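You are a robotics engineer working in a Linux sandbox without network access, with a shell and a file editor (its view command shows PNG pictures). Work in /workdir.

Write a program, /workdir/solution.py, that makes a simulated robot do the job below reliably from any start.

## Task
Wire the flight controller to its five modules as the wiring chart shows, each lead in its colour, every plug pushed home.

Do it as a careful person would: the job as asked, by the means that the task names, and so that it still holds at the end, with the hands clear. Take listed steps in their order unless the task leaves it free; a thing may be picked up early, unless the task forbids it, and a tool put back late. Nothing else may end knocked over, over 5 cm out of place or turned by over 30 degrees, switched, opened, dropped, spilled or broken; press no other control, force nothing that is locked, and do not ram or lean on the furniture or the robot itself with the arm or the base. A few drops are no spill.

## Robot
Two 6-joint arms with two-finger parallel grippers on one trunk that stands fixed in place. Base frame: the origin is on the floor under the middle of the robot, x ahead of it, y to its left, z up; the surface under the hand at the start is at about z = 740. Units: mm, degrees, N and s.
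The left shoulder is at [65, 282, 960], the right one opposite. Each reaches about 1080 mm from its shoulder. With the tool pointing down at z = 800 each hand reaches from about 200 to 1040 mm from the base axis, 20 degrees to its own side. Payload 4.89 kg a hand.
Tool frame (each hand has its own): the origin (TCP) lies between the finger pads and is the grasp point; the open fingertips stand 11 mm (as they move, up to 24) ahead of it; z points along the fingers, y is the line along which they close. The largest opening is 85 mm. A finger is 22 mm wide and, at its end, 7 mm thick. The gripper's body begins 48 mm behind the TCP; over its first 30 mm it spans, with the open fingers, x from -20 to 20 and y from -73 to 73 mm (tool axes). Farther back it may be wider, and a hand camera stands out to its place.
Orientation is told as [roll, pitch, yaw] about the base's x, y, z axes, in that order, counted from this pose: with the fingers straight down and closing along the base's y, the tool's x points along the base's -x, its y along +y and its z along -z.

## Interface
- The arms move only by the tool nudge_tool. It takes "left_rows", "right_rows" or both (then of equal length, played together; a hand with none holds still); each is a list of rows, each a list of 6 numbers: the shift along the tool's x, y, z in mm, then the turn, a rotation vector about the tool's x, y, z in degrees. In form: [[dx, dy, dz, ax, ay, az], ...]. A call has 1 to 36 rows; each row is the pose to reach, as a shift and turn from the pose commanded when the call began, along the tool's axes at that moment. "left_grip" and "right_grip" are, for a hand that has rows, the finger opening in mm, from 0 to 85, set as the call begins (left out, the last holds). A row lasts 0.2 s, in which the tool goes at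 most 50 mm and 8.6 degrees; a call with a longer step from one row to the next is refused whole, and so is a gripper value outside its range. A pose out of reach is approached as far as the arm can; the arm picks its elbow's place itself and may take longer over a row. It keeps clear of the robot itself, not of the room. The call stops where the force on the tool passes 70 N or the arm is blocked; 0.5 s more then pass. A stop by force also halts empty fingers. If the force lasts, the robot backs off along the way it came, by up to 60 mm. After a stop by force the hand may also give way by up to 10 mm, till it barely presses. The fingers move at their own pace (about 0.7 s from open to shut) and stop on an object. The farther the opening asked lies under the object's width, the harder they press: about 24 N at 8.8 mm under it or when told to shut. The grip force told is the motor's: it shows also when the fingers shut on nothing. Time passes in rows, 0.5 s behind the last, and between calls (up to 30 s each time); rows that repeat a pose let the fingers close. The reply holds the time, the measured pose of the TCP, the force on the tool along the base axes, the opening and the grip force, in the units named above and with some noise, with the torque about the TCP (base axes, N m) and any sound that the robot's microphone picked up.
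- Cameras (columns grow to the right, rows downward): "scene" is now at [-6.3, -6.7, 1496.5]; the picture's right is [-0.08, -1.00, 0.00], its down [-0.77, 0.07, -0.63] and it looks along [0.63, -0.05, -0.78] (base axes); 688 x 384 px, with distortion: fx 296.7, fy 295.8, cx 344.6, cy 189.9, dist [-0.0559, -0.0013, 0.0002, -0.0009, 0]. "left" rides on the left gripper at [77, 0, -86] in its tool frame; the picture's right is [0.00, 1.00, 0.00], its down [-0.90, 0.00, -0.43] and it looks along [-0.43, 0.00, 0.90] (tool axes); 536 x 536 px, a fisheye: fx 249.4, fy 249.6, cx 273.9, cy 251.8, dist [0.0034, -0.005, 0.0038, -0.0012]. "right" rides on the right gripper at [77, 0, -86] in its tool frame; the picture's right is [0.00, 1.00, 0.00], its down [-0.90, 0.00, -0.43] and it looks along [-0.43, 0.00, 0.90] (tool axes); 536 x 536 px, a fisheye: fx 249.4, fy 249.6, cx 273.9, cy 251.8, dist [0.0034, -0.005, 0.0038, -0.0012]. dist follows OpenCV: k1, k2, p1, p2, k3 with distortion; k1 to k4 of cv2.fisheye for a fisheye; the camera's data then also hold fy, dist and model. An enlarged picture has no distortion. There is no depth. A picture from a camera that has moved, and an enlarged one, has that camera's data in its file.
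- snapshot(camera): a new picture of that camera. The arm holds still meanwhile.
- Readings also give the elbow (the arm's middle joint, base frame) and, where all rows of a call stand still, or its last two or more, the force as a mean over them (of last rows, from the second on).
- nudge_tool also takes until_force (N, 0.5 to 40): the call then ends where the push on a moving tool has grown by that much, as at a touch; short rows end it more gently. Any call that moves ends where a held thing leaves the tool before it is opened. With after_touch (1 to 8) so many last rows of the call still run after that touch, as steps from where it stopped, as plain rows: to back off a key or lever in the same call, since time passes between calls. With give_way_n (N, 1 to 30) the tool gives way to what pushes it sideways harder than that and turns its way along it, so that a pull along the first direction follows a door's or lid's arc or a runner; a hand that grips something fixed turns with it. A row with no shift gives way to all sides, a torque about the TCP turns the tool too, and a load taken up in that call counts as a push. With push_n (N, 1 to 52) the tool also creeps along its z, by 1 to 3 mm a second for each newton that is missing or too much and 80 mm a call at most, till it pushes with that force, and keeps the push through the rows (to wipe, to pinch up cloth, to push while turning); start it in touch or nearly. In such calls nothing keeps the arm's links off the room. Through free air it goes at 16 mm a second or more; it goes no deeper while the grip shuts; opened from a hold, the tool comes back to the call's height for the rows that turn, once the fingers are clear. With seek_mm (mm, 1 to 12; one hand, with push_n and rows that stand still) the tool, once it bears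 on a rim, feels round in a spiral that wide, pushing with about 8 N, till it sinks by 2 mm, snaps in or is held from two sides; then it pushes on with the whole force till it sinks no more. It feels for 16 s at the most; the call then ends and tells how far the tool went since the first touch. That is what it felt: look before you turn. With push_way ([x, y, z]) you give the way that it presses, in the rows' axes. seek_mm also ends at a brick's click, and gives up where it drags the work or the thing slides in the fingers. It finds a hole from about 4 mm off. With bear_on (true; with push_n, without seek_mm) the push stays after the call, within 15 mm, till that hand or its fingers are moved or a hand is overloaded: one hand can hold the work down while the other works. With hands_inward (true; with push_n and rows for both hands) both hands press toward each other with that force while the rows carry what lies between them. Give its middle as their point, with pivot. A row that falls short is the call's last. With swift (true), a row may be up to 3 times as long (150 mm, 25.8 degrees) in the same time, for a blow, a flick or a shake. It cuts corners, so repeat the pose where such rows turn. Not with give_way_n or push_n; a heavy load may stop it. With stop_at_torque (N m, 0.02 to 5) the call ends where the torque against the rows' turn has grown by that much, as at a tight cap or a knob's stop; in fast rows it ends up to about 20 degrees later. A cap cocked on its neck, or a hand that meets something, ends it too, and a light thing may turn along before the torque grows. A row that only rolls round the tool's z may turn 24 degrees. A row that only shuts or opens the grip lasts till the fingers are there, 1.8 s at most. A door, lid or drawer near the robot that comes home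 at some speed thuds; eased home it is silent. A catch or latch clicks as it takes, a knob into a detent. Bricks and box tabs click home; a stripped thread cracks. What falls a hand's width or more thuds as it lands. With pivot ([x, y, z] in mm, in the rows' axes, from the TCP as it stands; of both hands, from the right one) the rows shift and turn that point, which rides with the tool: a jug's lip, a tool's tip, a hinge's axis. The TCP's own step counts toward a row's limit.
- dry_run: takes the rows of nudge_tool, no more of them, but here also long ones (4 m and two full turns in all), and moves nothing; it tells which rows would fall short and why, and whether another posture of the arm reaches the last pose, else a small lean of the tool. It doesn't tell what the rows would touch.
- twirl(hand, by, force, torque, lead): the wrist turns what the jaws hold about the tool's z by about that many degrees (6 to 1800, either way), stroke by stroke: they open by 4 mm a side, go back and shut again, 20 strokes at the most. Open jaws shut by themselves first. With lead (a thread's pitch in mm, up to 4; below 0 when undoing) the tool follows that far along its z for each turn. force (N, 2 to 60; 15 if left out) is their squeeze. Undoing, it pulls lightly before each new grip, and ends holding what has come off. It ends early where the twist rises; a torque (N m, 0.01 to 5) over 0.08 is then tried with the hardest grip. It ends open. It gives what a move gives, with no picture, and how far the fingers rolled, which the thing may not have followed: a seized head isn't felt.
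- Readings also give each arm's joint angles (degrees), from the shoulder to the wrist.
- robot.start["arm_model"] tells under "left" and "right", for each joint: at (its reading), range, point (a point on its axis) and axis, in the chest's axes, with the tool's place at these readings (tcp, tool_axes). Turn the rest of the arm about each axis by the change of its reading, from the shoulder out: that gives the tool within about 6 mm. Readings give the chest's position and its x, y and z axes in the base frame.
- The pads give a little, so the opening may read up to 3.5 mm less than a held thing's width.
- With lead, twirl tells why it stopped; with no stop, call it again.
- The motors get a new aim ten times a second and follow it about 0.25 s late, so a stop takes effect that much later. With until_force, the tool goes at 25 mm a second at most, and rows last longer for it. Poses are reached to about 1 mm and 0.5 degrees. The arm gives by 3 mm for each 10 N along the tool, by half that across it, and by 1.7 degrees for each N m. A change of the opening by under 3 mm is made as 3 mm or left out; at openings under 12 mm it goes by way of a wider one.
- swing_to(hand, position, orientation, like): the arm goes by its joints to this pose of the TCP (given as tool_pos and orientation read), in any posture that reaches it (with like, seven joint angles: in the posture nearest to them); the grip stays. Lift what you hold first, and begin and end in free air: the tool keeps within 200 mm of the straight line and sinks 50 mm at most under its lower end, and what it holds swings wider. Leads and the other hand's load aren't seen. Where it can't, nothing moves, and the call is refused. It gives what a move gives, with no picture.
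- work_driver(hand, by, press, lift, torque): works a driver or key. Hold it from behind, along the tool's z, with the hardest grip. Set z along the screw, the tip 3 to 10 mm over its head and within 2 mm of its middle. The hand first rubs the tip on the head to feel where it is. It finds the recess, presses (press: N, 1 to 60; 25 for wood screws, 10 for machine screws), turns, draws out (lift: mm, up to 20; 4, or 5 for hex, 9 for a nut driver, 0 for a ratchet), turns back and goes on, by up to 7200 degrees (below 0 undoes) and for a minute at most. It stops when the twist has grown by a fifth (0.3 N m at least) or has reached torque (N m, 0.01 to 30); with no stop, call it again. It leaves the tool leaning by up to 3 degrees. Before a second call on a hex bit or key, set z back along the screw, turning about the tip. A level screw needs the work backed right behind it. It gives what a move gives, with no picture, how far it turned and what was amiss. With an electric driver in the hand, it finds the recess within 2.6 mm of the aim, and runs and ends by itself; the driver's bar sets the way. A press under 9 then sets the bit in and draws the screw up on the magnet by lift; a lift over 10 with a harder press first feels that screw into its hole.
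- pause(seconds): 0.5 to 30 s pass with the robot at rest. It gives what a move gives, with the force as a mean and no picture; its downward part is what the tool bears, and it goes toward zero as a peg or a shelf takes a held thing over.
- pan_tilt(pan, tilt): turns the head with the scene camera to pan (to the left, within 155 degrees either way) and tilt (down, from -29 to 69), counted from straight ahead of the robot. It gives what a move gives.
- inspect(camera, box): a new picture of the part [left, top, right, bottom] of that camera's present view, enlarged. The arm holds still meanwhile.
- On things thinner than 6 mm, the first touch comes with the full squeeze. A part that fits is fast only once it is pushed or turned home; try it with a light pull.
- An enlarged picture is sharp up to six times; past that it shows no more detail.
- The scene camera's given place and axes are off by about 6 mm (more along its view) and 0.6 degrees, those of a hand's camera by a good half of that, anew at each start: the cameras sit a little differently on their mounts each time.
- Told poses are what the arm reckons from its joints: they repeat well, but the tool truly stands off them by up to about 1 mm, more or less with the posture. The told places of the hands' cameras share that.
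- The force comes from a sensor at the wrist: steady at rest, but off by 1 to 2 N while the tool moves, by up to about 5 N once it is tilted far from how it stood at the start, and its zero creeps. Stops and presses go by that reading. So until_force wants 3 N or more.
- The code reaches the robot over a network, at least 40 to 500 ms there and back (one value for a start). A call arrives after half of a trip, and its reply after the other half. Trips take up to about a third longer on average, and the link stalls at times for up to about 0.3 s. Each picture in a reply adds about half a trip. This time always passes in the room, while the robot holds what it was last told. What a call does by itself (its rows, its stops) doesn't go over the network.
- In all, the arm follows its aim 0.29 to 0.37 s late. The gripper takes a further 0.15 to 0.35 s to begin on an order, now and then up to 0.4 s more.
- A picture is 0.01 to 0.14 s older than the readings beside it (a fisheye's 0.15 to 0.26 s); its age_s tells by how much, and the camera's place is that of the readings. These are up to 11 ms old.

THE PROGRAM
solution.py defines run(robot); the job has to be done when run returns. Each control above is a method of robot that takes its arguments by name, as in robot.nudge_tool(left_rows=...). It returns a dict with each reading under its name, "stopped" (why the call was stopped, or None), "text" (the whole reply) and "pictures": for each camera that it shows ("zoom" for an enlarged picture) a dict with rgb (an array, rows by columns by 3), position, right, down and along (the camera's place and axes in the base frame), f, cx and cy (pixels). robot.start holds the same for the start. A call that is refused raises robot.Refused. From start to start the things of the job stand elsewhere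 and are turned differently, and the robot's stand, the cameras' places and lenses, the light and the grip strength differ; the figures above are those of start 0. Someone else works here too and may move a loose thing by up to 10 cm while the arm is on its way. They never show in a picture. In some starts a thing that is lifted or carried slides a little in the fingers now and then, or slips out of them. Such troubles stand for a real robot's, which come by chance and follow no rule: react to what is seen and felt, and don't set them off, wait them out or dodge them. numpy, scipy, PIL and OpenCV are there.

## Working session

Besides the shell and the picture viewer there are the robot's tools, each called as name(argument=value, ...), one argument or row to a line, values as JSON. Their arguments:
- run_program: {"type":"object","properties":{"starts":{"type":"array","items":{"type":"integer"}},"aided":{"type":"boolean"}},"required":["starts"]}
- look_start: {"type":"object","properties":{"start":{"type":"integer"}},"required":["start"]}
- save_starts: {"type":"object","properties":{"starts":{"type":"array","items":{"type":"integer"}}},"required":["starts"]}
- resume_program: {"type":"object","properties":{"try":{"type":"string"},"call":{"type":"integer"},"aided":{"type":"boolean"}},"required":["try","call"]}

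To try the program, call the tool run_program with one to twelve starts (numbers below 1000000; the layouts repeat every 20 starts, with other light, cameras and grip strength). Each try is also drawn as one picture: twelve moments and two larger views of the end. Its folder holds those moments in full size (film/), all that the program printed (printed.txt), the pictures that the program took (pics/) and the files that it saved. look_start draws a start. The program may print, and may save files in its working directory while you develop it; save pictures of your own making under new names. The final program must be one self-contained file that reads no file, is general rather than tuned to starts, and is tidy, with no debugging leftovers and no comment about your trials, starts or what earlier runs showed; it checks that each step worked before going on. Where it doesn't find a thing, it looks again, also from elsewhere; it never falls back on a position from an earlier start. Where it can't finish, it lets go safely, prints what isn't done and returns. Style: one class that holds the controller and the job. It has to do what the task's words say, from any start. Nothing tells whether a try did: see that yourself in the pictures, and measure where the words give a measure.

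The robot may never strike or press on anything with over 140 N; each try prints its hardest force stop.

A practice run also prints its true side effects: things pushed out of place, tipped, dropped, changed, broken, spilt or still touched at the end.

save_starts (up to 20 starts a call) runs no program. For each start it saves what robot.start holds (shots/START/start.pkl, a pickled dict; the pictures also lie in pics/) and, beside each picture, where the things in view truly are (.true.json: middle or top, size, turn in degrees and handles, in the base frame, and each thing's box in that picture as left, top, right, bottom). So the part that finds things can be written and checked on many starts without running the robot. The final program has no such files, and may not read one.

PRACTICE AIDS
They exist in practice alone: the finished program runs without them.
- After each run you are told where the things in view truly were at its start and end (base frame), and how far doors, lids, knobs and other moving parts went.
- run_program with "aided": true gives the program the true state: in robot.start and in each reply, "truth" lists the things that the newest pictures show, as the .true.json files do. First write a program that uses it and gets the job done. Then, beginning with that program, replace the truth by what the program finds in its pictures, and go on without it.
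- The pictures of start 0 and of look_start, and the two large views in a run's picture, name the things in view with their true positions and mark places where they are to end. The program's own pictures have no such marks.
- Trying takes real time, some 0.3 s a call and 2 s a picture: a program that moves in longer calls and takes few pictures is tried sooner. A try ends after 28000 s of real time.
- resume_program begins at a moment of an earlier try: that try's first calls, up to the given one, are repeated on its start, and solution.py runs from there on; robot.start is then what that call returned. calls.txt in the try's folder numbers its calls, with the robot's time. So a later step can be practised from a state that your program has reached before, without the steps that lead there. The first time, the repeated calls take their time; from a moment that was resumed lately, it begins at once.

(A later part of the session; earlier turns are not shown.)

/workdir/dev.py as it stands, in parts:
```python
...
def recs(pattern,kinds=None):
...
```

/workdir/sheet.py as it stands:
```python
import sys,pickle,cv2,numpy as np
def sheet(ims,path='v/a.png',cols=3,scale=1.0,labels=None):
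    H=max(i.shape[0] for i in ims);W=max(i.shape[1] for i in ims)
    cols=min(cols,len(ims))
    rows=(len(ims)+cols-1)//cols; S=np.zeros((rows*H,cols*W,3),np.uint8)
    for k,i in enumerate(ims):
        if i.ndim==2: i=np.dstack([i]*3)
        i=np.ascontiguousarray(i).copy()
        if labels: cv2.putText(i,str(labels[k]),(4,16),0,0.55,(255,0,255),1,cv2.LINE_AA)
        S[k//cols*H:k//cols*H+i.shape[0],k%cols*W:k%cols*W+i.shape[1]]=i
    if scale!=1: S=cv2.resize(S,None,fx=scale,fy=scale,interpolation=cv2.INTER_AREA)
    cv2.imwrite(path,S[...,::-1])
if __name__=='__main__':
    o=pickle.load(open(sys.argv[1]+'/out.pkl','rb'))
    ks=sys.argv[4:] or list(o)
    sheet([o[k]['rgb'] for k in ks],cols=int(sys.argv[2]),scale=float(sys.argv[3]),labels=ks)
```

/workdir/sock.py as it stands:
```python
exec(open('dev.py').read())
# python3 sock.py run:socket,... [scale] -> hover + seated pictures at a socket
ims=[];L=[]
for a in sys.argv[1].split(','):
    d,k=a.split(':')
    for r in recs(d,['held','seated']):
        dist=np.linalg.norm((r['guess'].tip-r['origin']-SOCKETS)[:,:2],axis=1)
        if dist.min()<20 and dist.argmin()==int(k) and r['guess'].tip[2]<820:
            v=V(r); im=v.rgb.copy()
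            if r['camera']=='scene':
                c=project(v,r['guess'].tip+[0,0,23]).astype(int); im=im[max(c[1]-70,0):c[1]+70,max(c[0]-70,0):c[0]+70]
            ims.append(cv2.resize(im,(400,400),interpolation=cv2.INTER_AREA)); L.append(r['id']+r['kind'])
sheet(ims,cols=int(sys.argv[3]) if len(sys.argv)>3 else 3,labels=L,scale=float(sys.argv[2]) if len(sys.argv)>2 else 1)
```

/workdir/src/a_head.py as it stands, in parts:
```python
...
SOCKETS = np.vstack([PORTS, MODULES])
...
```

run_program(
  starts=[161,162,163,165,167,168,170,171,172,174],
)

```text
start 161: the program ran to its end; ended at 1113 s after 476 calls; force stops 0; side effects: none; picture: runs/021_start161/film.png
truly, at the start (base frame, mm): red lead middle [633.0, -351.0, 744.0]; red plug middle [648.0, -236.0, 746.0], turned -15.0 degrees; red plug middle [681.0, -256.0, 747.0], turned -20.0 degrees; yellow lead middle [746.0, 395.0, 743.0]; yellow plug middle [705.0, 291.0, 746.0], turned -10.0 degrees; yellow plug middle [748.0, 283.0, 746.0], turned -10.0 degrees; green lead middle [505.0, 330.0, 743.0]; green plug middle [526.0, 220.0, 746.0], turned 22.0 degrees; green plug middle [567.0, 237.0, 746.0], turned 22.0 degrees; blue lead middle [707.0, -315.0, 743.0]; blue plug middle [748.0, -211.0, 746.0], turned -32.0 degrees; blue plug middle [785.0, -235.0, 746.0], turned -34.0 degrees; white lead middle [916.0, 378.0, 743.0]; white plug middle [889.0, 270.0, 746.0], turned -3.0 degrees; white plug middle [932.0, 268.0, 746.0], turned -3.0 degrees
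truly, at the end (base frame, mm): red lead middle [721.0, 88.0, 816.0]; red plug middle [724.0, 50.0, 787.0], turned 82.0 degrees; red plug middle [646.0, 122.0, 787.0], turned 157.0 degrees; yellow lead middle [711.0, 133.0, 821.0]; yellow plug middle [724.0, 194.0, 787.0], turned 143.0 degrees; yellow plug middle [646.0, 86.0, 787.0], turned 69.0 degrees; green lead middle [688.0, -4.0, 848.0]; green plug middle [646.0, 50.0, 787.0], turned -157.0 degrees; green plug middle [724.0, -94.0, 787.0], turned 128.0 degrees; blue lead middle [703.0, 54.0, 880.0]; blue plug middle [646.0, 14.0, 787.0], turned 94.0 degrees; blue plug middle [724.0, 122.0, 787.0], turned 87.0 degrees; white lead middle [682.0, 5.0, 878.0]; white plug middle [646.0, -22.0, 787.0], turned 158.0 degrees; white plug middle [724.0, -22.0, 787.0], turned 138.0 degrees
{'red': 'none', 'blue': 'slide', 'white': 'slipholder', 'yellow': 'proud3', 'green': 'hidden'}
blue lead in work: a plug sits too askew in the fingers
white lead in work: a plug slipped out of the fingers
yellow lead in work: a plug has left its socket
All five leads are plugged in and checked.
1111

start 162: the program ran to its end; ended at 1582 s after 592 calls; force stops 0; side effects: none; picture: runs/021_start162/film.png
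truly, at the start (base frame, mm): red lead middle [486.0, -284.0, 743.0]; red plug middle [404.0, -209.0, 746.0], turned 36.0 degrees; red plug middle [439.0, -183.0, 746.0], turned 36.0 degrees; yellow lead middle [601.0, 312.0, 743.0]; yellow plug middle [613.0, 201.0, 746.0], turned 18.0 degrees; yellow plug middle [655.0, 214.0, 746.0], turned 18.0 degrees; green lead middle [423.0, 278.0, 743.0]; green plug middle [419.0, 166.0, 746.0], turned 9.0 degrees; green plug middle [462.0, 173.0, 746.0], turned 9.0 degrees; blue lead middle [718.0, -385.0, 743.0]; blue plug middle [711.0, -273.0, 746.0], turned -8.0 degrees; blue plug middle [755.0, -279.0, 746.0], turned -8.0 degrees; white lead middle [757.0, 287.0, 743.0]; white plug middle [709.0, 186.0, 746.0], turned -14.0 degrees; white plug middle [752.0, 175.0, 746.0], turned -14.0 degrees; wiring chart middle [903.0, -41.0, 873.0], turned -96.0 degrees
truly, at the end (base frame, mm): red lead middle [619.0, -8.0, 822.0]; red plug middle [624.0, -50.0, 787.0], turned 83.0 degrees; red plug middle [546.0, 22.0, 787.0], turned 157.0 degrees; yellow lead middle [587.0, 44.0, 887.0]; yellow plug middle [624.0, 94.0, 787.0], turned 70.0 degrees; yellow plug middle [546.0, -14.0, 787.0], turned 78.0 degrees; green lead middle [570.0, -128.0, 878.0]; green plug middle [546.0, -50.0, 787.0], turned 147.0 degrees; green plug middle [624.0, -194.0, 787.0], turned 128.0 degrees; blue lead middle [573.0, -78.0, 815.0]; blue plug middle [624.0, 22.0, 787.0], turned -93.0 degrees; blue plug middle [546.0, -86.0, 787.0], turned 65.0 degrees; white lead middle [602.0, -82.0, 861.0]; white plug middle [546.0, -122.0, 787.0], turned 113.0 degrees; white plug middle [624.0, -122.0, 787.0], turned 138.0 degrees
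{'red': 'sliptaker', 'blue': 'proud2', 'white': 'slip2', 'yellow': 'slide', 'green': 'slipholder'}
red lead in work: a plug slipped out of the fingers
blue lead in work: a plug has left its socket
blue lead in work: a move fell short
blue lead in work: a move fell short
blue lead in work: a move fell short
white lead in work: a plug slipped out of the fingers
yellow lead in work: a plug sits too askew in the fingers
green lead in work: a plug slipped out of the fingers
All five leads are plugged in and checked.
1572

start 163: the program ran to its end; ended at 1575 s after 577 calls; force stops 0; side effects: none; picture: runs/021_start163/film.png
truly, at the start (base frame, mm): red lead middle [657.0, -254.0, 744.0]; red plug middle [614.0, -149.0, 746.0], turned 12.0 degrees; red plug middle [658.0, -143.0, 746.0], turned 9.0 degrees; yellow lead middle [807.0, 429.0, 743.0]; yellow plug middle [766.0, 325.0, 746.0], turned -10.0 degrees; yellow plug middle [809.0, 317.0, 746.0], turned -10.0 degrees; green lead middle [684.0, 432.0, 743.0]; green plug middle [634.0, 332.0, 746.0], turned -15.0 degrees; green plug middle [677.0, 321.0, 746.0], turned -15.0 degrees; blue lead middle [711.0, -221.0, 744.0]; blue plug middle [738.0, -113.0, 746.0], turned -23.0 degrees; blue plug middle [779.0, -130.0, 746.0], turned -26.0 degrees; white lead middle [937.0, 397.0, 743.0]; white plug middle [933.0, 285.0, 746.0], turned 9.0 degrees; white plug middle [977.0, 292.0, 746.0], turned 9.0 degrees
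truly, at the end (base frame, mm): red lead middle [779.0, 151.0, 850.0]; red plug middle [774.0, 100.0, 787.0], turned 68.0 degrees; red plug middle [696.0, 172.0, 787.0], turned 157.0 degrees; yellow lead middle [765.0, 187.0, 827.0]; yellow plug middle [774.0, 244.0, 787.0], turned 143.0 degrees; yellow plug middle [696.0, 136.0, 787.0], turned 68.0 degrees; green lead middle [763.0, 50.0, 849.0]; green plug middle [696.0, 100.0, 787.0], turned -156.0 degrees; green plug middle [774.0, -44.0, 787.0], turned 128.0 degrees; blue lead middle [715.0, 137.0, 817.0]; blue plug middle [696.0, 64.0, 787.0], turned -20.0 degrees; blue plug middle [774.0, 172.0, 787.0], turned -137.0 degrees; white lead middle [740.0, 82.0, 844.0]; white plug middle [696.0, 28.0, 787.0], turned 167.0 degrees; white plug middle [774.0, 28.0, 787.0], turned 137.0 degrees
{'red': 'proud3', 'blue': 'proud2', 'white': 'slipholder', 'yellow': 'none', 'green': 'sliptaker'}
red lead in work: a plug has left its socket
blue lead in work: a plug has left its socket
white lead in work: a plug slipped out of the fingers
green lead in work: a plug slipped out of the fingers
All five leads are plugged in and checked.
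1568

start 165: the program ran to its end; ended at 1644 s after 716 calls; force stops 0; side effects: none; picture: runs/021_start165/film.png
truly, at the start (base frame, mm): red lead middle [583.0, -304.0, 743.0]; red plug middle [597.0, -193.0, 746.0], turned -19.0 degrees; red plug middle [639.0, -207.0, 746.0], turned -19.0 degrees; yellow lead middle [764.0, 420.0, 743.0]; yellow plug middle [765.0, 308.0, 746.0], turned 12.0 degrees; yellow plug middle [808.0, 317.0, 746.0], turned 12.0 degrees; green lead middle [565.0, 353.0, 743.0]; green plug middle [570.0, 241.0, 746.0], turned 14.0 degrees; green plug middle [612.0, 252.0, 746.0], turned 14.0 degrees; blue lead middle [791.0, -283.0, 743.0]; blue plug middle [732.0, -188.0, 746.0], turned 21.0 degrees; blue plug middle [773.0, -172.0, 746.0], turned 21.0 degrees; white lead middle [965.0, 375.0, 743.0]; white plug middle [915.0, 275.0, 746.0], turned -15.0 degrees; white plug middle [957.0, 263.0, 746.0], turned -15.0 degrees
truly, at the end (base frame, mm): red lead middle [726.0, 38.0, 808.0]; red plug middle [696.0, 122.0, 787.0], turned 67.0 degrees; red plug middle [774.0, 50.0, 787.0], turned 86.0 degrees; yellow lead middle [739.0, 149.0, 802.0]; yellow plug middle [774.0, 194.0, 787.0], turned 143.0 degrees; yellow plug middle [696.0, 86.0, 787.0], turned 106.0 degrees; green lead middle [731.0, 0.0, 830.0]; green plug middle [696.0, 50.0, 787.0], turned -157.0 degrees; green plug middle [774.0, -94.0, 787.0], turned 98.0 degrees; blue lead middle [688.0, 75.0, 857.0]; blue plug middle [696.0, 14.0, 787.0], turned -26.0 degrees; blue plug middle [774.0, 122.0, 787.0], turned 152.0 degrees; white lead middle [758.0, 31.0, 832.0]; white plug middle [697.0, -22.0, 787.0], turned -156.0 degrees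; white plug middle [774.0, -22.0, 787.0], turned 130.0 degrees
{'red': 'slipholder', 'blue': 'slide', 'white': 'sliptaker', 'yellow': 'proud2', 'green': 'proud3'}
red lead in work: a plug slipped out of the fingers
white lead in work: a plug slipped out of the fingers
yellow lead in work: a plug has left its socket
blue lead in work: a plug sits too askew in the fingers
green lead in work: a plug has left its socket
blue lead in work: a plug has left its socket
All five leads are plugged in and checked.
1640

start 167: the program ran to its end; ended at 1735 s after 745 calls; force stops 0; side effects: none; picture: runs/021_start167/film.png
truly, at the start (base frame, mm): red lead middle [536.0, -363.0, 743.0]; red plug middle [549.0, -252.0, 746.0], turned -18.0 degrees; red plug middle [591.0, -266.0, 746.0], turned -18.0 degrees; yellow lead middle [806.0, 263.0, 743.0]; yellow plug middle [766.0, 158.0, 746.0], turned -9.0 degrees; yellow plug middle [810.0, 151.0, 746.0], turned -9.0 degrees; green lead middle [711.0, 276.0, 743.0]; green plug middle [639.0, 191.0, 746.0], turned -29.0 degrees; green plug middle [677.0, 170.0, 746.0], turned -29.0 degrees; blue lead middle [736.0, -428.0, 743.0]; blue plug middle [696.0, -324.0, 746.0], turned 10.0 degrees; blue plug middle [739.0, -317.0, 746.0], turned 10.0 degrees; white lead middle [883.0, 250.0, 743.0]; white plug middle [865.0, 140.0, 746.0], turned 2.0 degrees; white plug middle [909.0, 141.0, 746.0], turned 2.0 degrees
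truly, at the end (base frame, mm): red lead middle [734.0, -95.0, 821.0]; red plug middle [774.0, -100.0, 787.0], turned -62.0 degrees; red plug middle [696.0, -28.0, 787.0], turned -178.0 degrees; yellow lead middle [752.0, -26.0, 818.0]; yellow plug middle [774.0, 44.0, 787.0], turned 143.0 degrees; yellow plug middle [696.0, -64.0, 787.0], turned 80.0 degrees; green lead middle [770.0, -158.0, 863.0]; green plug middle [696.0, -100.0, 788.0], turned 117.0 degrees; green plug middle [774.0, -244.0, 787.0], turned 129.0 degrees; blue lead middle [749.0, -128.0, 834.0]; blue plug middle [774.0, -28.0, 787.0], turned -10.0 degrees; blue plug middle [696.0, -136.0, 787.0], turned 76.0 degrees; white lead middle [744.0, -123.0, 808.0]; white plug middle [696.0, -172.0, 787.0], turned -156.0 degrees; white plug middle [774.0, -172.0, 787.0], turned 129.0 degrees
{'red': 'proud1', 'blue': 'proud3', 'white': 'none', 'yellow': 'none', 'green': 'slide'}
red lead in work: a plug has left its socket
green lead in work: a plug sits too askew in the fingers
blue lead in work: a plug has left its socket
blue lead in work: a move was stopped: stopped in row 1 (right hand): the held thing left the tool; the commanded pose is now the measured one
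blue lead in work: the fingers did not close on the plug
blue lead in work: the fingers did not close on the plug
red lead in work: a plug has left its socket
All five leads are plugged in and checked.
1730

start 168: the program ran to its end; ended at 1268 s after 535 calls; force stops 0; side effects: none; picture: runs/021_start168/film.png
truly, at the start (base frame, mm): red lead middle [577.0, -205.0, 743.0]; red plug middle [542.0, -99.0, 746.0], turned 7.0 degrees; red plug middle [586.0, -94.0, 746.0], turned 7.0 degrees; yellow lead middle [765.0, 445.0, 744.0]; yellow plug middle [711.0, 346.0, 747.0], turned -24.0 degrees; yellow plug middle [754.0, 334.0, 747.0], turned -18.0 degrees; green lead middle [518.0, 458.0, 743.0]; green plug middle [529.0, 347.0, 746.0], turned 17.0 degrees; green plug middle [571.0, 360.0, 746.0], turned 17.0 degrees; blue lead middle [697.0, -250.0, 743.0]; blue plug middle [710.0, -139.0, 746.0], turned -18.0 degrees; blue plug middle [752.0, -152.0, 746.0], turned -18.0 degrees; white lead middle [772.0, 403.0, 744.0]; white plug middle [818.0, 302.0, 746.0], turned 36.0 degrees; white plug middle [854.0, 325.0, 746.0], turned 38.0 degrees; wiring chart middle [942.0, -5.0, 873.0], turned -94.0 degrees
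truly, at the end (base frame, mm): red lead middle [716.0, 141.0, 816.0]; red plug middle [724.0, 100.0, 787.0], turned 91.0 degrees; red plug middle [646.0, 172.0, 787.0], turned 158.0 degrees; yellow lead middle [727.0, 154.0, 825.0]; yellow plug middle [724.0, 244.0, 787.0], turned -140.0 degrees; yellow plug middle [646.0, 136.0, 787.0], turned -69.0 degrees; green lead middle [688.0, 31.0, 883.0]; green plug middle [646.0, 100.0, 787.0], turned 121.0 degrees; green plug middle [724.0, -44.0, 787.0], turned 127.0 degrees; blue lead middle [712.0, 84.0, 813.0]; blue plug middle [646.0, 64.0, 787.0], turned -7.0 degrees; blue plug middle [724.0, 172.0, 787.0], turned 87.0 degrees; white lead middle [696.0, 81.0, 820.0]; white plug middle [646.0, 28.0, 787.0], turned -156.0 degrees; white plug middle [724.0, 28.0, 787.0], turned 128.0 degrees
{'red': 'none', 'blue': 'proud1', 'white': 'sliptaker', 'yellow': 'slip2', 'green': 'slide'}
red lead in work: a plug slipped out of the fingers
red lead in work: a plug slipped out of the fingers
blue lead in work: the plug did not go right home
white lead in work: a plug slipped out of the fingers
green lead in work: a plug sits too askew in the fingers
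yellow lead in work: a plug sits too askew in the fingers
yellow lead in work: a plug slipped out of the fingers
All five leads are plugged in and checked.
1264

start 170: the program ran to its end; ended at 2007 s after 867 calls; force stops 0; side effects: none; picture: runs/021_start170/film.png
truly, at the start (base frame, mm): red lead middle [501.0, -348.0, 743.0]; red plug middle [511.0, -237.0, 746.0], turned -17.0 degrees; red plug middle [554.0, -249.0, 746.0], turned -17.0 degrees; yellow lead middle [707.0, 387.0, 744.0]; yellow plug middle [667.0, 279.0, 746.0], turned -7.0 degrees; yellow plug middle [712.0, 279.0, 746.0], turned -11.0 degrees; green lead middle [532.0, 345.0, 743.0]; green plug middle [518.0, 234.0, 746.0], turned 4.0 degrees; green plug middle [562.0, 237.0, 746.0], turned 4.0 degrees; blue lead middle [707.0, -367.0, 743.0]; blue plug middle [677.0, -259.0, 746.0], turned 4.0 degrees; blue plug middle [721.0, -256.0, 746.0], turned 4.0 degrees; white lead middle [779.0, 379.0, 744.0]; white plug middle [776.0, 270.0, 746.0], turned 3.0 degrees; white plug middle [819.0, 272.0, 746.0], turned 11.0 degrees
truly, at the end (base frame, mm): red lead middle [679.0, 68.0, 813.0]; red plug middle [596.0, 71.0, 788.0], turned 154.0 degrees; red plug middle [674.0, 0.0, 787.0], turned -61.0 degrees; yellow lead middle [677.0, 59.0, 851.0]; yellow plug middle [674.0, 144.0, 787.0], turned 68.0 degrees; yellow plug middle [596.0, 36.0, 787.0], turned 67.0 degrees; green lead middle [672.0, -49.0, 807.0]; green plug middle [596.0, 0.0, 787.0], turned -157.0 degrees; green plug middle [674.0, -144.0, 787.0], turned 99.0 degrees; blue lead middle [664.0, -9.0, 818.0]; blue plug middle [596.0, -36.0, 787.0], turned 23.0 degrees; blue plug middle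 [674.0, 72.0, 787.0], turned 88.0 degrees; white lead middle [668.0, -118.0, 814.0]; white plug middle [674.0, -72.0, 787.0], turned 170.0 degrees; white plug middle [597.0, -72.0, 787.0], turned -121.0 degrees
{'red': 'slip2', 'blue': 'hidden', 'white': 'proud3', 'yellow': 'slide', 'green': 'proud1'}
red lead in work: a plug slipped out of the fingers
red lead in work: a plug slipped out of the fingers
yellow lead in work: a plug sits too askew in the fingers
yellow lead in work: a plug slipped out of the fingers
white lead in work: something is in the way of the fingers
white lead in work: a plug sits too askew in the fingers
white lead in work: a plug has left its socket
white lead in work: a plug slipped out of the fingers
white lead in work: its other plug does not hang free
green lead in work: a plug has left its socket
white lead in work: its other plug does not hang free
white lead in work: its other plug does not hang free
All five leads are plugged in and checked.
2002

start 171: the program ran to its end; ended at 1202 s after 513 calls; force stops 0; side effects: none; picture: runs/021_start171/film.png
truly, at the start (base frame, mm): red lead middle [465.0, -419.0, 743.0]; red plug middle [465.0, -307.0, 746.0], turned -11.0 degrees; red plug middle [508.0, -316.0, 746.0], turned -11.0 degrees; yellow lead middle [715.0, 259.0, 743.0]; yellow plug middle [671.0, 156.0, 746.0], turned -12.0 degrees; yellow plug middle [714.0, 147.0, 746.0], turned -12.0 degrees; green lead middle [465.0, 206.0, 743.0]; green plug middle [454.0, 95.0, 746.0], turned 6.0 degrees; green plug middle [498.0, 99.0, 746.0], turned 6.0 degrees; blue lead middle [743.0, -428.0, 743.0]; blue plug middle [735.0, -316.0, 746.0], turned -8.0 degrees; blue plug middle [779.0, -322.0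, 746.0], turned -8.0 degrees; white lead middle [770.0, 143.0, 743.0]; white plug middle [773.0, 31.0, 746.0], turned 13.0 degrees; white plug middle [816.0, 40.0, 746.0], turned 13.0 degrees
truly, at the end (base frame, mm): red lead middle [673.0, -62.0, 814.0]; red plug middle [674.0, -100.0, 787.0], turned 83.0 degrees; red plug middle [596.0, -28.0, 787.0], turned 156.0 degrees; yellow lead middle [660.0, -9.0, 818.0]; yellow plug middle [674.0, 44.0, 787.0], turned 143.0 degrees; yellow plug middle [596.0, -64.0, 787.0], turned 68.0 degrees; green lead middle [626.0, -183.0, 813.0]; green plug middle [674.0, -244.0, 787.0], turned 130.0 degrees; green plug middle [596.0, -100.0, 787.0], turned 158.0 degrees; blue lead middle [664.0, -108.0, 817.0]; blue plug middle [596.0, -136.0, 787.0], turned 23.0 degrees; blue plug middle [674.0, -28.0, 787.0], turned 93.0 degrees; white lead middle [652.0, -183.0, 891.0]; white plug middle [674.0, -172.0, 787.0], turned 135.0 degrees; white plug middle [596.0, -172.0, 787.0], turned -157.0 degrees
{'red': 'none', 'blue': 'sliptaker', 'white': 'none', 'yellow': 'proud1', 'green': 'slip2'}
blue lead in work: a plug slipped out of the fingers
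yellow lead in work: a plug slipped out of the fingers
yellow lead in work: a plug has left its socket
green lead in work: a plug slipped out of the fingers
green lead in work: a plug slipped out of the fingers
All five leads are plugged in and checked.
1197

start 172: the program ran to its end; ended at 1245 s after 546 calls; force stops 0; side effects: none; picture: runs/021_start172/film.png
truly, at the start (base frame, mm): red lead middle [671.0, -424.0, 743.0]; red plug middle [701.0, -316.0, 746.0], turned -27.0 degrees; red plug middle [741.0, -336.0, 746.0], turned -27.0 degrees; yellow lead middle [825.0, 365.0, 745.0]; yellow plug middle [816.0, 256.0, 747.0], turned -180.0 degrees; yellow plug middle [845.0, 261.0, 746.0], turned -165.0 degrees; green lead middle [764.0, 329.0, 743.0]; green plug middle [704.0, 235.0, 746.0], turned -21.0 degrees; green plug middle [745.0, 219.0, 746.0], turned -21.0 degrees; blue lead middle [827.0, -452.0, 743.0]; blue plug middle [817.0, -341.0, 746.0], turned -6.0 degrees; blue plug middle [861.0, -346.0, 746.0], turned -6.0 degrees; white lead middle [923.0, 330.0, 743.0]; white plug middle [926.0, 219.0, 746.0], turned 8.0 degrees; white plug middle [966.0, 227.0, 746.0], turned 12.0 degrees
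truly, at the end (base frame, mm): red lead middle [813.0, -7.0, 877.0]; red plug middle [824.0, -50.0, 787.0], turned 81.0 degrees; red plug middle [746.0, 22.0, 787.0], turned 151.0 degrees; yellow lead middle [772.0, 32.0, 817.0]; yellow plug middle [824.0, 94.0, 787.0], turned -139.0 degrees; yellow plug middle [746.0, -14.0, 787.0], turned -124.0 degrees; green lead middle [776.0, -122.0, 870.0]; green plug middle [746.0, -50.0, 787.0], turned 127.0 degrees; green plug middle [824.0, -194.0, 787.0], turned 128.0 degrees; blue lead middle [828.0, -59.0, 820.0]; blue plug middle [746.0, -86.0, 787.0], turned 93.0 degrees; blue plug middle [824.0, 22.0, 787.0], turned 86.0 degrees; white lead middle [789.0, -72.0, 822.0]; white plug middle [746.0, -122.0, 787.0], turned -127.0 degrees; white plug middle [824.0, -122.0, 787.0], turned 129.0 degrees
{'red': 'proud3', 'blue': 'slide', 'white': 'proud1', 'yellow': 'none', 'green': 'slip2'}
blue lead in work: a plug sits too askew in the fingers
white lead in work: the plug did not go right home
green lead in work: a plug slipped out of the fingers
yellow lead in work: a plug sits too askew in the fingers
red lead in work: a plug has left its socket
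All five leads are plugged in and checked.
1240

start 174: the program ran to its end; ended at 1382 s after 585 calls; force stops 0; side effects: none; picture: runs/021_start174/film.png
truly, at the start (base frame, mm): red lead middle [640.0, -283.0, 743.0]; red plug middle [590.0, -183.0, 746.0], turned 15.0 degrees; red plug middle [632.0, -171.0, 746.0], turned 15.0 degrees; yellow lead middle [792.0, 458.0, 745.0]; yellow plug middle [765.0, 355.0, 747.0], turned -10.0 degrees; yellow plug middle [794.0, 343.0, 747.0], turned -9.0 degrees; green lead middle [711.0, 403.0, 743.0]; green plug middle [641.0, 315.0, 746.0], turned -28.0 degrees; green plug middle [681.0, 297.0, 746.0], turned -26.0 degrees; blue lead middle [810.0, -288.0, 743.0]; blue plug middle [788.0, -178.0, 746.0], turned 0.0 degrees; blue plug middle [832.0, -178.0, 746.0], turned 0.0 degrees; white lead middle [824.0, 382.0, 743.0]; white plug middle [861.0, 276.0, 746.0], turned 30.0 degrees; white plug middle [898.0, 299.0, 746.0], turned 30.0 degrees
truly, at the end (base frame, mm): red lead middle [768.0, 109.0, 817.0]; red plug middle [774.0, 50.0, 787.0], turned 82.0 degrees; red plug middle [696.0, 122.0, 787.0], turned 157.0 degrees; yellow lead middle [761.0, 125.0, 809.0]; yellow plug middle [774.0, 193.0, 789.0], turned 70.0 degrees; yellow plug middle [696.0, 86.0, 787.0], turned 47.0 degrees; green lead middle [768.0, 4.0, 848.0]; green plug middle [696.0, 50.0, 787.0], turned -159.0 degrees; green plug middle [774.0, -94.0, 787.0], turned 69.0 degrees; blue lead middle [756.0, 62.0, 875.0]; blue plug middle [696.0, 14.0, 787.0], turned 87.0 degrees; blue plug middle [773.0, 122.0, 788.0], turned 101.0 degrees; white lead middle [746.0, 29.0, 843.0]; white plug middle [696.0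, -22.0, 788.0], turned 130.0 degrees; white plug middle [774.0, -22.0, 787.0], turned 138.0 degrees
{'red': 'hidden', 'blue': 'slipholder', 'white': 'slide', 'yellow': 'slip2', 'green': 'proud1'}
blue lead in work: a plug slipped out of the fingers
white lead in work: a plug sits too askew in the fingers
green lead in work: something is in the way of the fingers
green lead in work: a plug has left its socket
yellow lead in work: a plug sits too askew in the fingers
yellow lead in work: a plug slipped out of the fingers
All five leads are plugged in and checked.
1379
```

```bash
cd /workdir; grep -n -B1 "off_home 5" runs/021_start174/log.txt | cut -c1-150 | sed -e 's/   */ /g'; n=$(grep -n "off_home 5" runs/021_start174/log.txt | head -1 | cut -d: -f1); sed -n "$((n-18)),$((n+3))p" runs/021_start174/log.txt | cut -c1-150 | sed -e 's/   */ /g'; echo; grep -n -B5 "fell short" runs/021_start162/log.txt | cut -c1-170 | sed -e 's/   */ /g'; python3 sock.py 021_start174:5 1 4
```

```text
529- look seated left yellow ('col 1.00 out 0.20', 'off', array([-0.2, -0.2, -1. ]), 'turn 0.7')
530: off_home 5 -0.79
--
613- look seated left yellow ('col 1.00 out 0.20', 'off', array([-0.1, -0.2, -1. ]), 'turn 0.6')
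614: off_home 5 -0.77
--
687- look seated scene yellow ('col 1.00 out 0.31', 'off', array([0.2, 0.1, 0.5]), 'turn 2.9')
688: off_home 5 1.47
1068.4 take_free_end<step l 6 [540.2 66.4 814.7] [ -0.2 -34.2 -58.2] F [ 1. 1.4 -1.2] gap 50.0 
1070.5 close_on<take_free_end l 3 [540.2 66.4 814.7] [ -0.2 -34.2 -58.3] F [ 1.1 1.4 -1.4] gap 14.0 
 look held left yellow ('col 1.00 out 0.23', 'off', array([ 0.4, -0.2, 0. ]), 'turn 0.6')
STEP 451 yellow ['right', 'left'] [0, 2, 3, 4, 6, 7, 8, 9]
1075.0 bring<bring l 16 [749.9 236.7 965.8] [ 0. -34.8 -60. ] F [ 0.4 1.2 -1. ] gap 14.0 
1075.0 bring<bring r 16 [ 739.6 158. 1133.3] [ 0.1 54.9 -110. ] F [1.2 1.5 0.8] gap 12.8 
1078.6 bring<bring l 14 [769.1 202.4 829. ] [ 0. -34.9 -60. ] F [ 0.7 1.8 -1.2] gap 14.0 
1078.6 bring<bring r 14 [ 760. 123. 1061.] [ 0.1 54.9 -109.9] F [1.5 1.4 0.3] gap 12.8 
 look held left yellow ('col 1.00 out 0.22', 'off', array([-0. , 0.3, -0.4]), 'turn 0.7')
1080.6 plug_in<plug_in l 4 [769.1 203.4 819.7] [ 0.1 -35.6 -60.1] F [ 0.2 1.4 -0.3] gap 14.0 
1082.2 push_home<plug_in l 4 [769.2 202.6 812.8] [ 0.1 -35.8 -60.2] F [-0.6 0.1 3. ] gap 14.0 
1083.3 push_home<plug_in l 2 [769.1 202.8 811.3] [ 0.1 -36. -60.2] F [-0.7 -1.4 6.3] gap 14.0 
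1084.4 push_home<plug_in l 2 [768.9 202.7 810.1] [ 0.1 -36.1 -60.3] F [-1.3 -1. 10.7] gap 14.0 
1085.5 push_home<plug_in l 2 [769.2 202.7 805.8] [ 0.1 -36.1 -60.2] F [ 0. -2.6 7.6] gap 14.0 ['heard: snap']
1086.6 push_home<plug_in l 2 [769.2 202.6 805.8] [ 0.1 -36. -60.2] F [ 0.2 -2.4 5.5] gap 14.0 
1088.8 let_go<let_go l 3 [769.2 202.6 805.8] [ 0.1 -36. -60.2] F [ 0.9 0.6 -0.5] gap 22.4 
1091.7 let_go<let_go l 11 [754.5 228.5 843.9] [ 0.1 -35.6 -60.2] F [ 0.9 1.3 -1.4] gap 22.4 
 look seated left yellow ('col 1.00 out 0.20', 'off', array([-0.2, -0.2, -1. ]), 'turn 0.7')
 off_home 5 -0.79
1097.4 let_go<let_go l 22 [742.3 249.7 943.5] [ 0. -35.6 -60.2] F [ 0.7 1.4 -1.5] gap 22.4 
STEP 464 yellow ['right'] [0, 2, 3, 4, 5, 6, 7, 8, 9]
1102.2 park<step l 20 [ 451.1 450.6 1061. ] [ 0. 0.1 -0.1] F [ 0.9 0.2 -0.1] gap 22.4 

248- 585.4 close_on<take_free_end r 3 [401.7 -72.3 806. ] [ 0.1 -50. 58. ] F [-0.3 -0.4 -1.2] gap 13.1 
249- look held right blue ('col 1.00 out 0.28', 'off', array([ 1.1, 1.8, -1.3]), 'turn 0.6')
250-STEP 223 blue ['left', 'right'] [0, 7]
251- 591.1 bring<bring l 31 [ 469.9 3.2 1159.8] [ 0. 55.2 110.1] F [ 1.1 0.1 -1.1] gap 12.8 ['right hand out of reach, approached as far as the arm can: r']
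252- 591.1 bring<bring r 31 [472.7 -57.8 987.8] [ 0.3 -27.1 -24.8] F [ 1.1 -0.6 -0.6] gap 13.1 ['right hand out of reach, approached as far as the arm can: r']
253:!!! RuntimeError('a move fell short')
254-STEP 225 blue ['left', 'right'] [0, 7]
255- 593.0 bring<bring l 4 [ 482.2 3.7 1160.1] [ 0. 55.2 110.1] F [ 1. 0.3 -1.7] gap 12.8 ['right hand out of reach, approached as far as the arm can: r']
256- 593.0 bring<bring r 4 [472.6 -57.7 987.8] [ 0.3 -27.1 -24.8] F [ 1. -0.8 -0.5] gap 13.1 ['right hand out of reach, approached as far as the arm can: r']
257:!!! RuntimeError('a move fell short')
258-STEP 227 blue ['left', 'right'] [0, 7]
259- 595.0 bring<bring l 4 [ 495.2 3.2 1146. ] [ 0. 55.2 110.1] F [ 0.8 -0.2 -1. ] gap 12.8 ['right hand out of reach, approached as far as the arm can: r']
260- 595.0 bring<bring r 4 [488.1 -59.1 989. ] [ 0. -26.3 -27.2] F [ 0.7 -1. 0.2] gap 13.1 ['right hand out of reach, approached as far as the arm can: r']
261:!!! RuntimeError('a move fell short')
```

View /workdir/v/a.png

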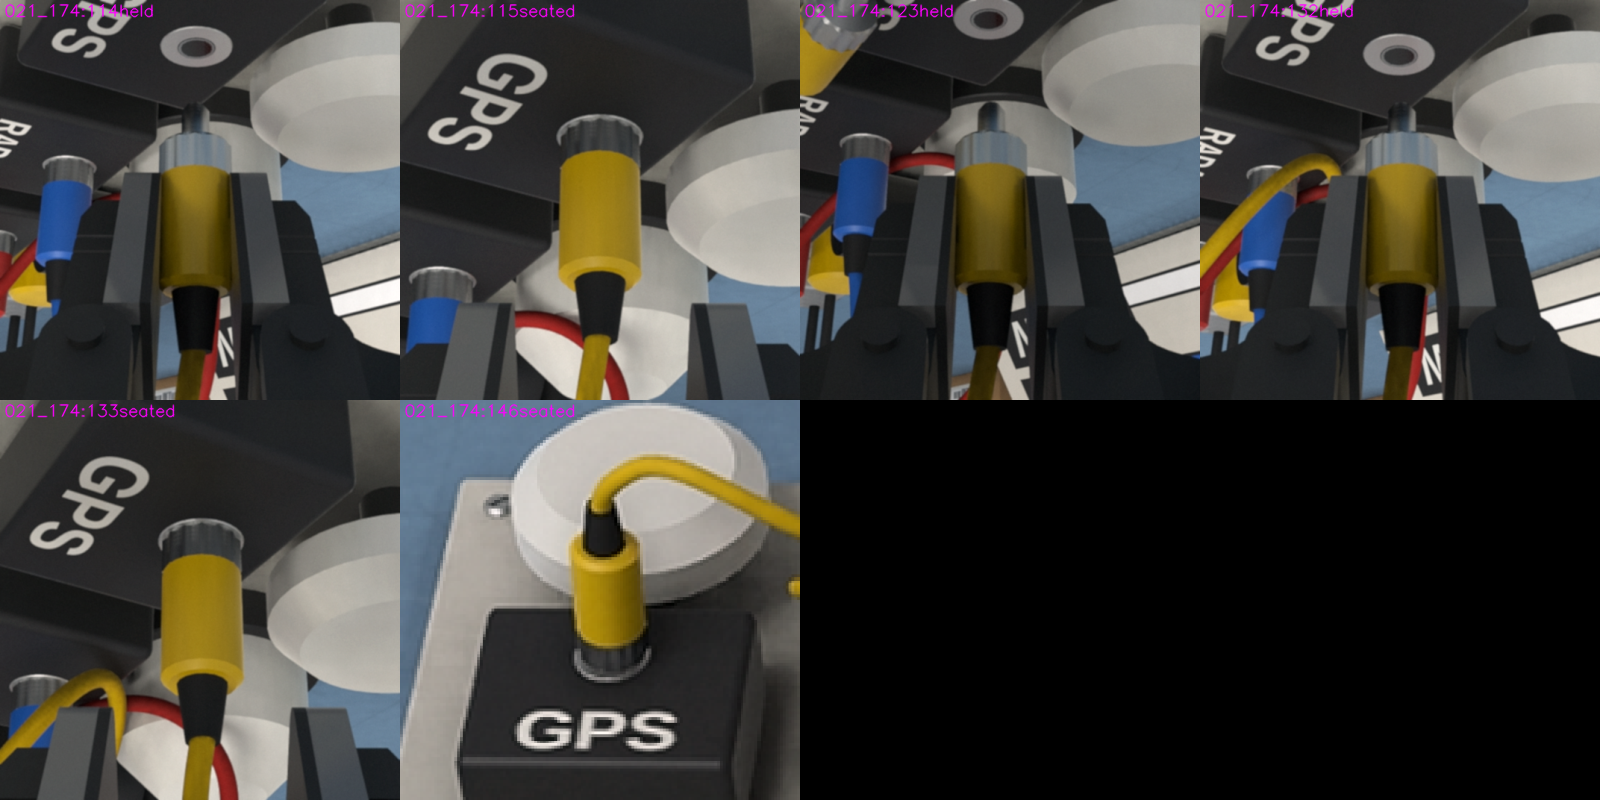

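```bash
cd /workdir && sed -n "615,660p" runs/021_start174/log.txt | cut -c1-170 | sed -e 's/   */ /g'; cat > t37.py <<'E'
exec(open('dev.py').read())
for d in sorted(glob.glob('runs/'+sys.argv[1])):
    R=recs(d[5:],['seated']); last={}
    for r in R:
        if r['camera']!='scene': continue
        k=int(np.linalg.norm((r['guess'].tip-r['origin']-SOCKETS)[:,:2],axis=1).argmin()); last[k]=r
    s=''
    for k in sorted(last):
        r=last[k]; p=r['fit']
        s+=' %d:'%k+('%4.1f/%3.1f%s'%((p.tip-r['guess'].tip)[2],np.degrees(np.arccos(p.axis[2])),'?' if p.colour<0.6 else ' ') if p else '   --    ')
    print(d[5:8],d[-3:],s)
E
python3 t37.py '02[01]*'
```

```text
1277.6 let_go<let_go l 22 [743. 249.3 945.4] [ 0.2 -34.7 -60.1] F [ 0.5 1.2 -1.2] gap 22.4 
STEP 537 yellow [] [0, 1, 2, 3, 4, 5, 6, 7, 8, 9]
1282.3 park<step l 20 [ 450.5 450.6 1060.4] [-0.1 0.1 -0.2] F [ 0.9 0.3 -0.1] gap 22.4 
FAULT hidden
 off_home 0 None
1285.9 show<check_plug l 14 [654.4 122. 982.7] [ 0.3 -19.7 -0.3] F [-0.1 1.3 0.6] gap 60.4 
 off_home 0 None
1289.4 show<check_plug l 14 [675.5 158.5 982.5] [ 0.1 -19.9 -60.2] F [ 0.4 0.6 -0.6] gap 60.4 
 off_home 0 None
1294.0 park<check_plug l 19 [ 450.9 450.9 1060.3] [ 0.2 0. -0.3] F [ 1.1 -0.1 0.3] gap 60.4 
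1298.1 reach_for<check_plug l 17 [633. 132.8 947.3] [ 0.1 -34.9 -10.1] F [ 0. 0.7 -0.3] gap 22.4 
1301.0 reach_for<check_plug l 11 [659. 128. 847.2] [ 0.1 -34.9 -10.1] F [ 0.1 1.2 -0.1] gap 22.4 
1304.0 take_seated<reach_for l 11 [686.8 124.7 805.9] [ 0.2 -34.9 -10.1] F [ 0.1 0.9 -0.1] gap 22.4 
1305.9 take_seated<reach_for l 3 [686.6 124. 806.1] [ 0.1 -34.9 -10. ] F [ 0.2 0.4 -0.3] gap 13.6 
1307.4 push_home<check_plug l 4 [686.3 123.8 805.9] [ 0.2 -35.6 -10.1] F [-2.8 1.6 17.6] gap 13.6 
1308.5 push_home<check_plug l 2 [686.3 123.8 805.8] [ 0.1 -35.8 -10. ] F [-3.3 2.6 23.6] gap 13.6 
1310.0 push_home<check_plug l 4 [686.5 123.7 805.9] [ 0.1 -35.4 -10. ] F [-1. 1.2 7.7] gap 13.6 
1311.4 holds_fast<check_plug l 3 [686.9 123.7 806.1] [ 0.1 -34.8 -10. ] F [ 0. 0.2 -5.8] gap 13.6 
1312.5 holds_fast<check_plug l 2 [686.9 123.8 806.1] [ -0.1 -34.9 -10. ] F [-1.3 -1.7 -0.4] gap 13.6 
1314.2 let_go<let_go l 3 [686.8 123.8 806. ] [ -0.1 -34.9 -10. ] F [ 0.1 1.2 -0.6] gap 22.4 
1317.1 let_go<let_go l 11 [658.9 129.3 846.6] [ -0.1 -34.9 -10. ] F [ 0.4 1.5 -0.3] gap 22.4 
 look seated left red ('col 1.00 out 0.21', 'off', array([0.1, 0.6, 0.4]), 'turn 0.3')
 off_home 0 0.54
1322.8 let_go<let_go l 22 [635. 133.4 946.8] [ -0.1 -34.9 -10. ] F [ 0.4 1.1 -0.2] gap 22.4 
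STEP 554 red [] [0, 1, 2, 3, 4, 5, 6, 7, 8, 9]
1326.9 park<step l 16 [ 450.3 450.3 1061. ] [ 0.1 0.1 -0.2] F [ 0.8 -0.6 0. ] gap 22.4 
 look seated scene red ('col 0.34 out 0.18', 'off', array([0.6, 0.5, 0.1]), 'turn 2.1')
 off_home 7 0.82
1332.0 show<check_plug r 20 [733.3 50.1 982.5] [ -0.1 -20. 0. ] F [-0.6 0.7 -0.2] gap 60.4 
 look seated right red None
 off_home 7 None
1336.4 show<check_plug r 14 [754.4 14. 983.2] [ 0. -20.3 59.9] F [-0.5 0.8 -0.3] gap 60.4 
 look seated right red ('col 0.47 out 0.20', 'off', array([-0.3, -1.1, -1.1]), 'turn 2.0')
 off_home 7 -0.37
STEP 561 red [] [0, 1, 2, 3, 4, 5, 6, 7, 8, 9]
1342.4 park<step r 24 [ 449.8 -450.1 1060.2] [-0.1 0.1 0.1] F [ 0. 1.1 -0.1] gap 60.4 
 look seated scene blue ('col 1.00 out 0.27', 'off', array([ 0.2, -0.1, 0.1]), 'turn 0.5')
 off_home 3 0.29
STEP 563 red [] [0, 1, 2, 3, 4, 5, 6, 7, 8, 9]
 look seated scene blue ('col 0.62 out 0.14', 'off', array([0.6, 0.1, 2.2]), 'turn 1.5')
 off_home 6 2.75
1348.1 reach_for<check_plug l 20 [742.7 176.3 948.2] [ 0.1 -34.9 -60. ] F [ 0.5 1.3 -0.7] gap 22.0 
1351.0 reach_for<check_plug l 11 [754.7 155.4 849.9] [ 0.1 -34.9 -60. ] F [0.7 1.6 0. ] gap 22.4 
1354.1 take_seated<reach_for l 12 [769.5 130.6 808.8] [ 0. -34.9 -60. ] F [1. 1.9 0.6] gap 22.4 
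1356.7 take_seated<reach_for l 3 [769.3 130.3 809.6] [ -0.2 -35. -59.9] F [-1.8 1.7 2.3] gap 12.8 
1358.2 push_home<check_plug l 4 [769.1 130.5 809.2] [ -0.1 -35.5 -60.2] F [-5.6 1.5 19.9] gap 12.8 
020 140  0:-0.2/1.2  1:-0.7/1.4  2:-0.7/1.9  3:-0.2/0.9  4:-0.6/1.0  5:-0.7/0.8  6:-0.2/0.8  7:-0.1/1.3  8:-0.2/0.4  9:-0.2/1.0 
020 141  0:-0.5/0.7  1:-0.7/0.8  2:-0.4/0.6  3:-0.2/0.8  4:-8.5/3.3? 5:-0.6/1.2  6:-0.6/0.5  7:-0.0/1.3  8:-0.1/1.4  9:-0.5/2.0 
020 142  0:-0.7/2.6  1:   --     2:-0.1/1.5  3:-0.3/1.4  4:-0.0/0.7  5:-0.1/0.9  6:-0.1/1.3  7: 0.0/1.3? 8:-0.2/0.6  9: 0.2/0.7 
020 143  0:-0.0/0.9  1: 0.2/1.0  2:-0.0/2.1  3: 0.1/0.7  4:   --     5: 0.0/1.2  6:-0.2/1.1  7: 0.3/1.2  8: 0.2/1.4  9: 0.2/1.3 
020 144  0:-0.2/1.2  1:-0.5/1.5  2:-0.1/1.7  3:-0.5/2.3  4:-0.5/0.1  5:-0.9/0.8  6:-0.5/1.5  7: 0.1/1.2  8:-0.1/1.1  9:-0.1/0.9 
020 146  0:-0.2/1.4  1:-0.1/0.9  2: 0.0/1.1  3: 0.0/1.4  4:-8.9/1.1? 5:-0.3/0.7  6:-0.0/0.4? 7: 0.2/1.1  8:-0.3/0.1  9:-0.1/0.9 
020 148  0: 0.3/3.1  1:-0.4/0.6  2:-0.8/3.5  3:-1.0/2.3  4:   --     5:   --     6:-0.2/1.7  7:   --     8:-0.3/0.8? 9:-0.3/1.1 
020 149  0:-0.2/1.3  1:-0.2/1.5  2:-0.1/1.2  3: 0.4/0.4? 4:-0.1/0.1  5:-0.1/1.5  6: 0.2/2.2  7:   --     8:-0.0/1.2  9:-0.2/1.5 
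020 150  0: 0.1/1.3  1:-0.5/2.2  2:-0.6/3.2  3: 0.4/1.2  4:-0.3/1.3  5:-0.2/1.7  6:-0.2/0.7  7:-0.2/1.6? 8:-0.1/0.8  9:-0.0/1.1 
020 152  0:-0.5/1.3  1:-0.5/1.0  2:-0.4/1.5  3:-0.4/2.2  4:-0.2/1.2  5:-0.3/1.9  6:-0.5/1.4  7:-0.2/1.1  8:-0.4/1.1  9:-0.1/2.5 
020 154  0: 0.3/1.0  1:-0.1/1.0  2:-0.0/1.1  3: 0.3/0.3  4:-8.3/2.5? 5: 0.2/1.0  6:   --     7: 0.4/1.3  8: 0.1/0.7  9: 0.4/1.3 
020 157  0: 0.3/1.2  1:-0.2/0.9  2:-0.4/2.5  3: 0.1/1.5  4:-0.0/0.9  5: 0.1/1.5  6: 0.2/1.7  7: 0.5/1.3? 8:-0.0/0.8? 9: 0.0/1.6 
021 161  0:-0.1/0.8  1:-0.5/1.0  2:-0.3/2.5  3:-0.0/0.3  4:-0.1/0.3  5:-0.1/1.7  6:-0.1/0.9  7: 0.1/1.0? 8:-0.2/0.2 
021 162  0:-0.5/1.1  1:-0.3/1.0  2:-0.3/1.1  3:-0.6/1.4  4:-0.4/1.3  5:-0.7/1.5  6:-0.0/1.9  7:-0.5/0.3  8:-0.3/0.9  9:-0.5/0.6 
021 163  0: 0.1/1.2  1:-0.2/0.7  2:-0.3/1.7  3:-0.1/1.5  4:-0.1/0.7  5: 0.2/1.7  6: 0.4/1.3? 7: 0.0/1.6  8:-0.2/0.8  9:-0.2/1.7 
021 165  0:-0.4/1.4  1:-0.4/0.5  2:-0.2/1.1  3: 0.1/0.4  4: 0.6/1.6  5: 0.1/1.6  6:-0.5/1.0  7:   --     8:-0.8/1.6  9:-0.3/1.5 
021 167  0: 0.2/0.7  1:-0.2/1.1  2: 0.0/0.8  3:-0.1/0.9  4: 0.0/0.3  5: 0.0/1.2  6: 0.3/0.7  7:-0.6/1.6  8:-1.2/2.1? 9: 0.2/1.3 
021 168  0:-0.0/1.4  1: 0.4/0.8  2:-0.2/1.8  3: 0.1/2.2  4:-0.6/0.8  5: 0.2/0.5  6:-0.2/1.0  7:   --     8: 0.0/1.2  9:-0.0/1.2 
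021 170  0: 0.0/2.1  1:-0.2/0.3  2:-0.3/2.2  3: 0.1/0.5  4: 0.5/1.4  5:-0.3/1.7  6: 0.0/0.8  7:   --     8:-0.1/0.4  9:-0.2/0.7 
021 171  0: 0.0/1.0  1:-0.3/1.6  2: 0.2/1.2  3: 0.1/1.4  4:-0.4/0.7  5:-0.1/0.7  6:-0.3/0.8  7:-0.1/0.8  8: 0.0/0.5  9: 0.2/0.5 
021 172  0:-0.5/1.2  1:-0.4/1.0  2:-0.6/2.1  3:-0.3/0.4  4:-0.6/1.1  5:-0.6/1.3  6:-0.1/1.3  7:-0.1/1.4  8:-0.4/1.0  9:-0.0/1.5 
021 174  1: 0.2/0.4  2:-0.1/1.5  3: 0.1/0.5  4:-0.2/1.4  5: 0.5/2.9  6: 2.2/1.5  7: 0.1/2.1? 8:-0.2/1.1  9: 0.0/1.5 
```

```bash
cd /workdir && sed -n "661,690p" runs/021_start174/log.txt | cut -c1-170 | sed -e 's/   */ /g'; grep -n -B1 "off_home 6" runs/021_start174/log.txt | cut -c1-150; python3 sock.py 021_start174:6 1 4
```

```text
1359.4 push_home<check_plug l 2 [769.1 130.4 809. ] [ 0.1 -35.8 -60.3] F [-4. 0.5 25.2] gap 12.8 
1360.9 push_home<check_plug l 4 [769.3 130.2 809. ] [ 0. -35.3 -60.1] F [-0.7 0.8 9.8] gap 12.8 
1362.4 holds_fast<check_plug l 4 [769.5 130. 809.2] [ -0.1 -34.9 -60. ] F [ 0.9 1.9 -6.1] gap 12.8 
1363.5 holds_fast<check_plug l 2 [769.5 130. 809.1] [ -0.1 -35. -60. ] F [-0.3 2.1 -0.8] gap 12.8 
1365.2 let_go<let_go l 3 [769.4 130.1 809.3] [ -0.1 -35. -60. ] F [-0.2 1.1 -0.2] gap 22.0 
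1368.2 let_go<let_go l 11 [755.8 155.1 849.6] [ -0.1 -35. -60. ] F [ 1. 1.1 -1.5] gap 22.0 
 look seated left blue ('col 0.71 out 0.14', 'off', array([ 0.2, 0.2, -1.1]), 'turn 2.7')
 off_home 6 -0.14
1374.1 let_go<let_go l 22 [742.9 176.4 950.1] [ -0.1 -35. -60. ] F [ 0.6 1.7 -1.5] gap 22.0 
STEP 577 blue [] [0, 1, 2, 3, 4, 5, 6, 7, 8, 9]
1378.8 park<step l 20 [ 451.5 450.6 1060.7] [-0.1 0. -0.2] F [ 1.4 1. -0.1] gap 22.0 
 look seated scene white ('col 0.84 out 0.37', 'off', array([ 0.5, -0.2, -0.2]), 'turn 1.4')
 off_home 4 0.28
STEP 579 blue [] [0, 1, 2, 3, 4, 5, 6, 7, 8, 9]
 look seated scene white ('col 0.88 out 0.29', 'off', array([-0.3, 0.3, -0.2]), 'turn 1.1')
 off_home 8 0.14
STEP 580 blue [] [0, 1, 2, 3, 4, 5, 6, 7, 8, 9]
 look seated scene green ('col 1.00 out 0.31', 'off', array([ 0.7, -0.2, 0. ]), 'turn 1.5')
 off_home 9 0.55
STEP 581 blue [] [0, 1, 2, 3, 4, 5, 6, 7, 8, 9]
 look seated scene green ('col 1.00 out 0.25', 'off', array([ 0.6, 0.3, -0.1]), 'turn 1.5')
 off_home 2 0.39
STEP 582 blue [] [0, 1, 2, 3, 4, 5, 6, 7, 8, 9]
 look seated scene yellow ('col 1.00 out 0.30', 'off', array([0. , 0.2, 0.2]), 'turn 0.4')
 off_home 1 0.31
STEP 583 blue [] [0, 1, 2, 3, 4, 5, 6, 7, 8, 9]
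 look seated scene yellow ('col 1.00 out 0.31', 'off', array([0.2, 0.1, 0.5]), 'turn 2.9')
 off_home 5 1.47
STEP 584 blue [] [0, 1, 2, 3, 4, 5, 6, 7, 8, 9]
167-   look seated left blue ('col 1.00 out 0.20', 'off', array([-0. ,  0.1, -0.6]), 'turn 0.5')
168:   off_home 6 -0.47
--
654-   look seated scene blue ('col 0.62 out 0.14', 'off', array([0.6, 0.1, 2.2]), 'turn 1.5')
655:   off_home 6 2.75
--
667-   look seated left blue ('col 0.71 out 0.14', 'off', array([ 0.2,  0.2, -1.1]), 'turn 2.7')
668:   off_home 6 -0.14
```

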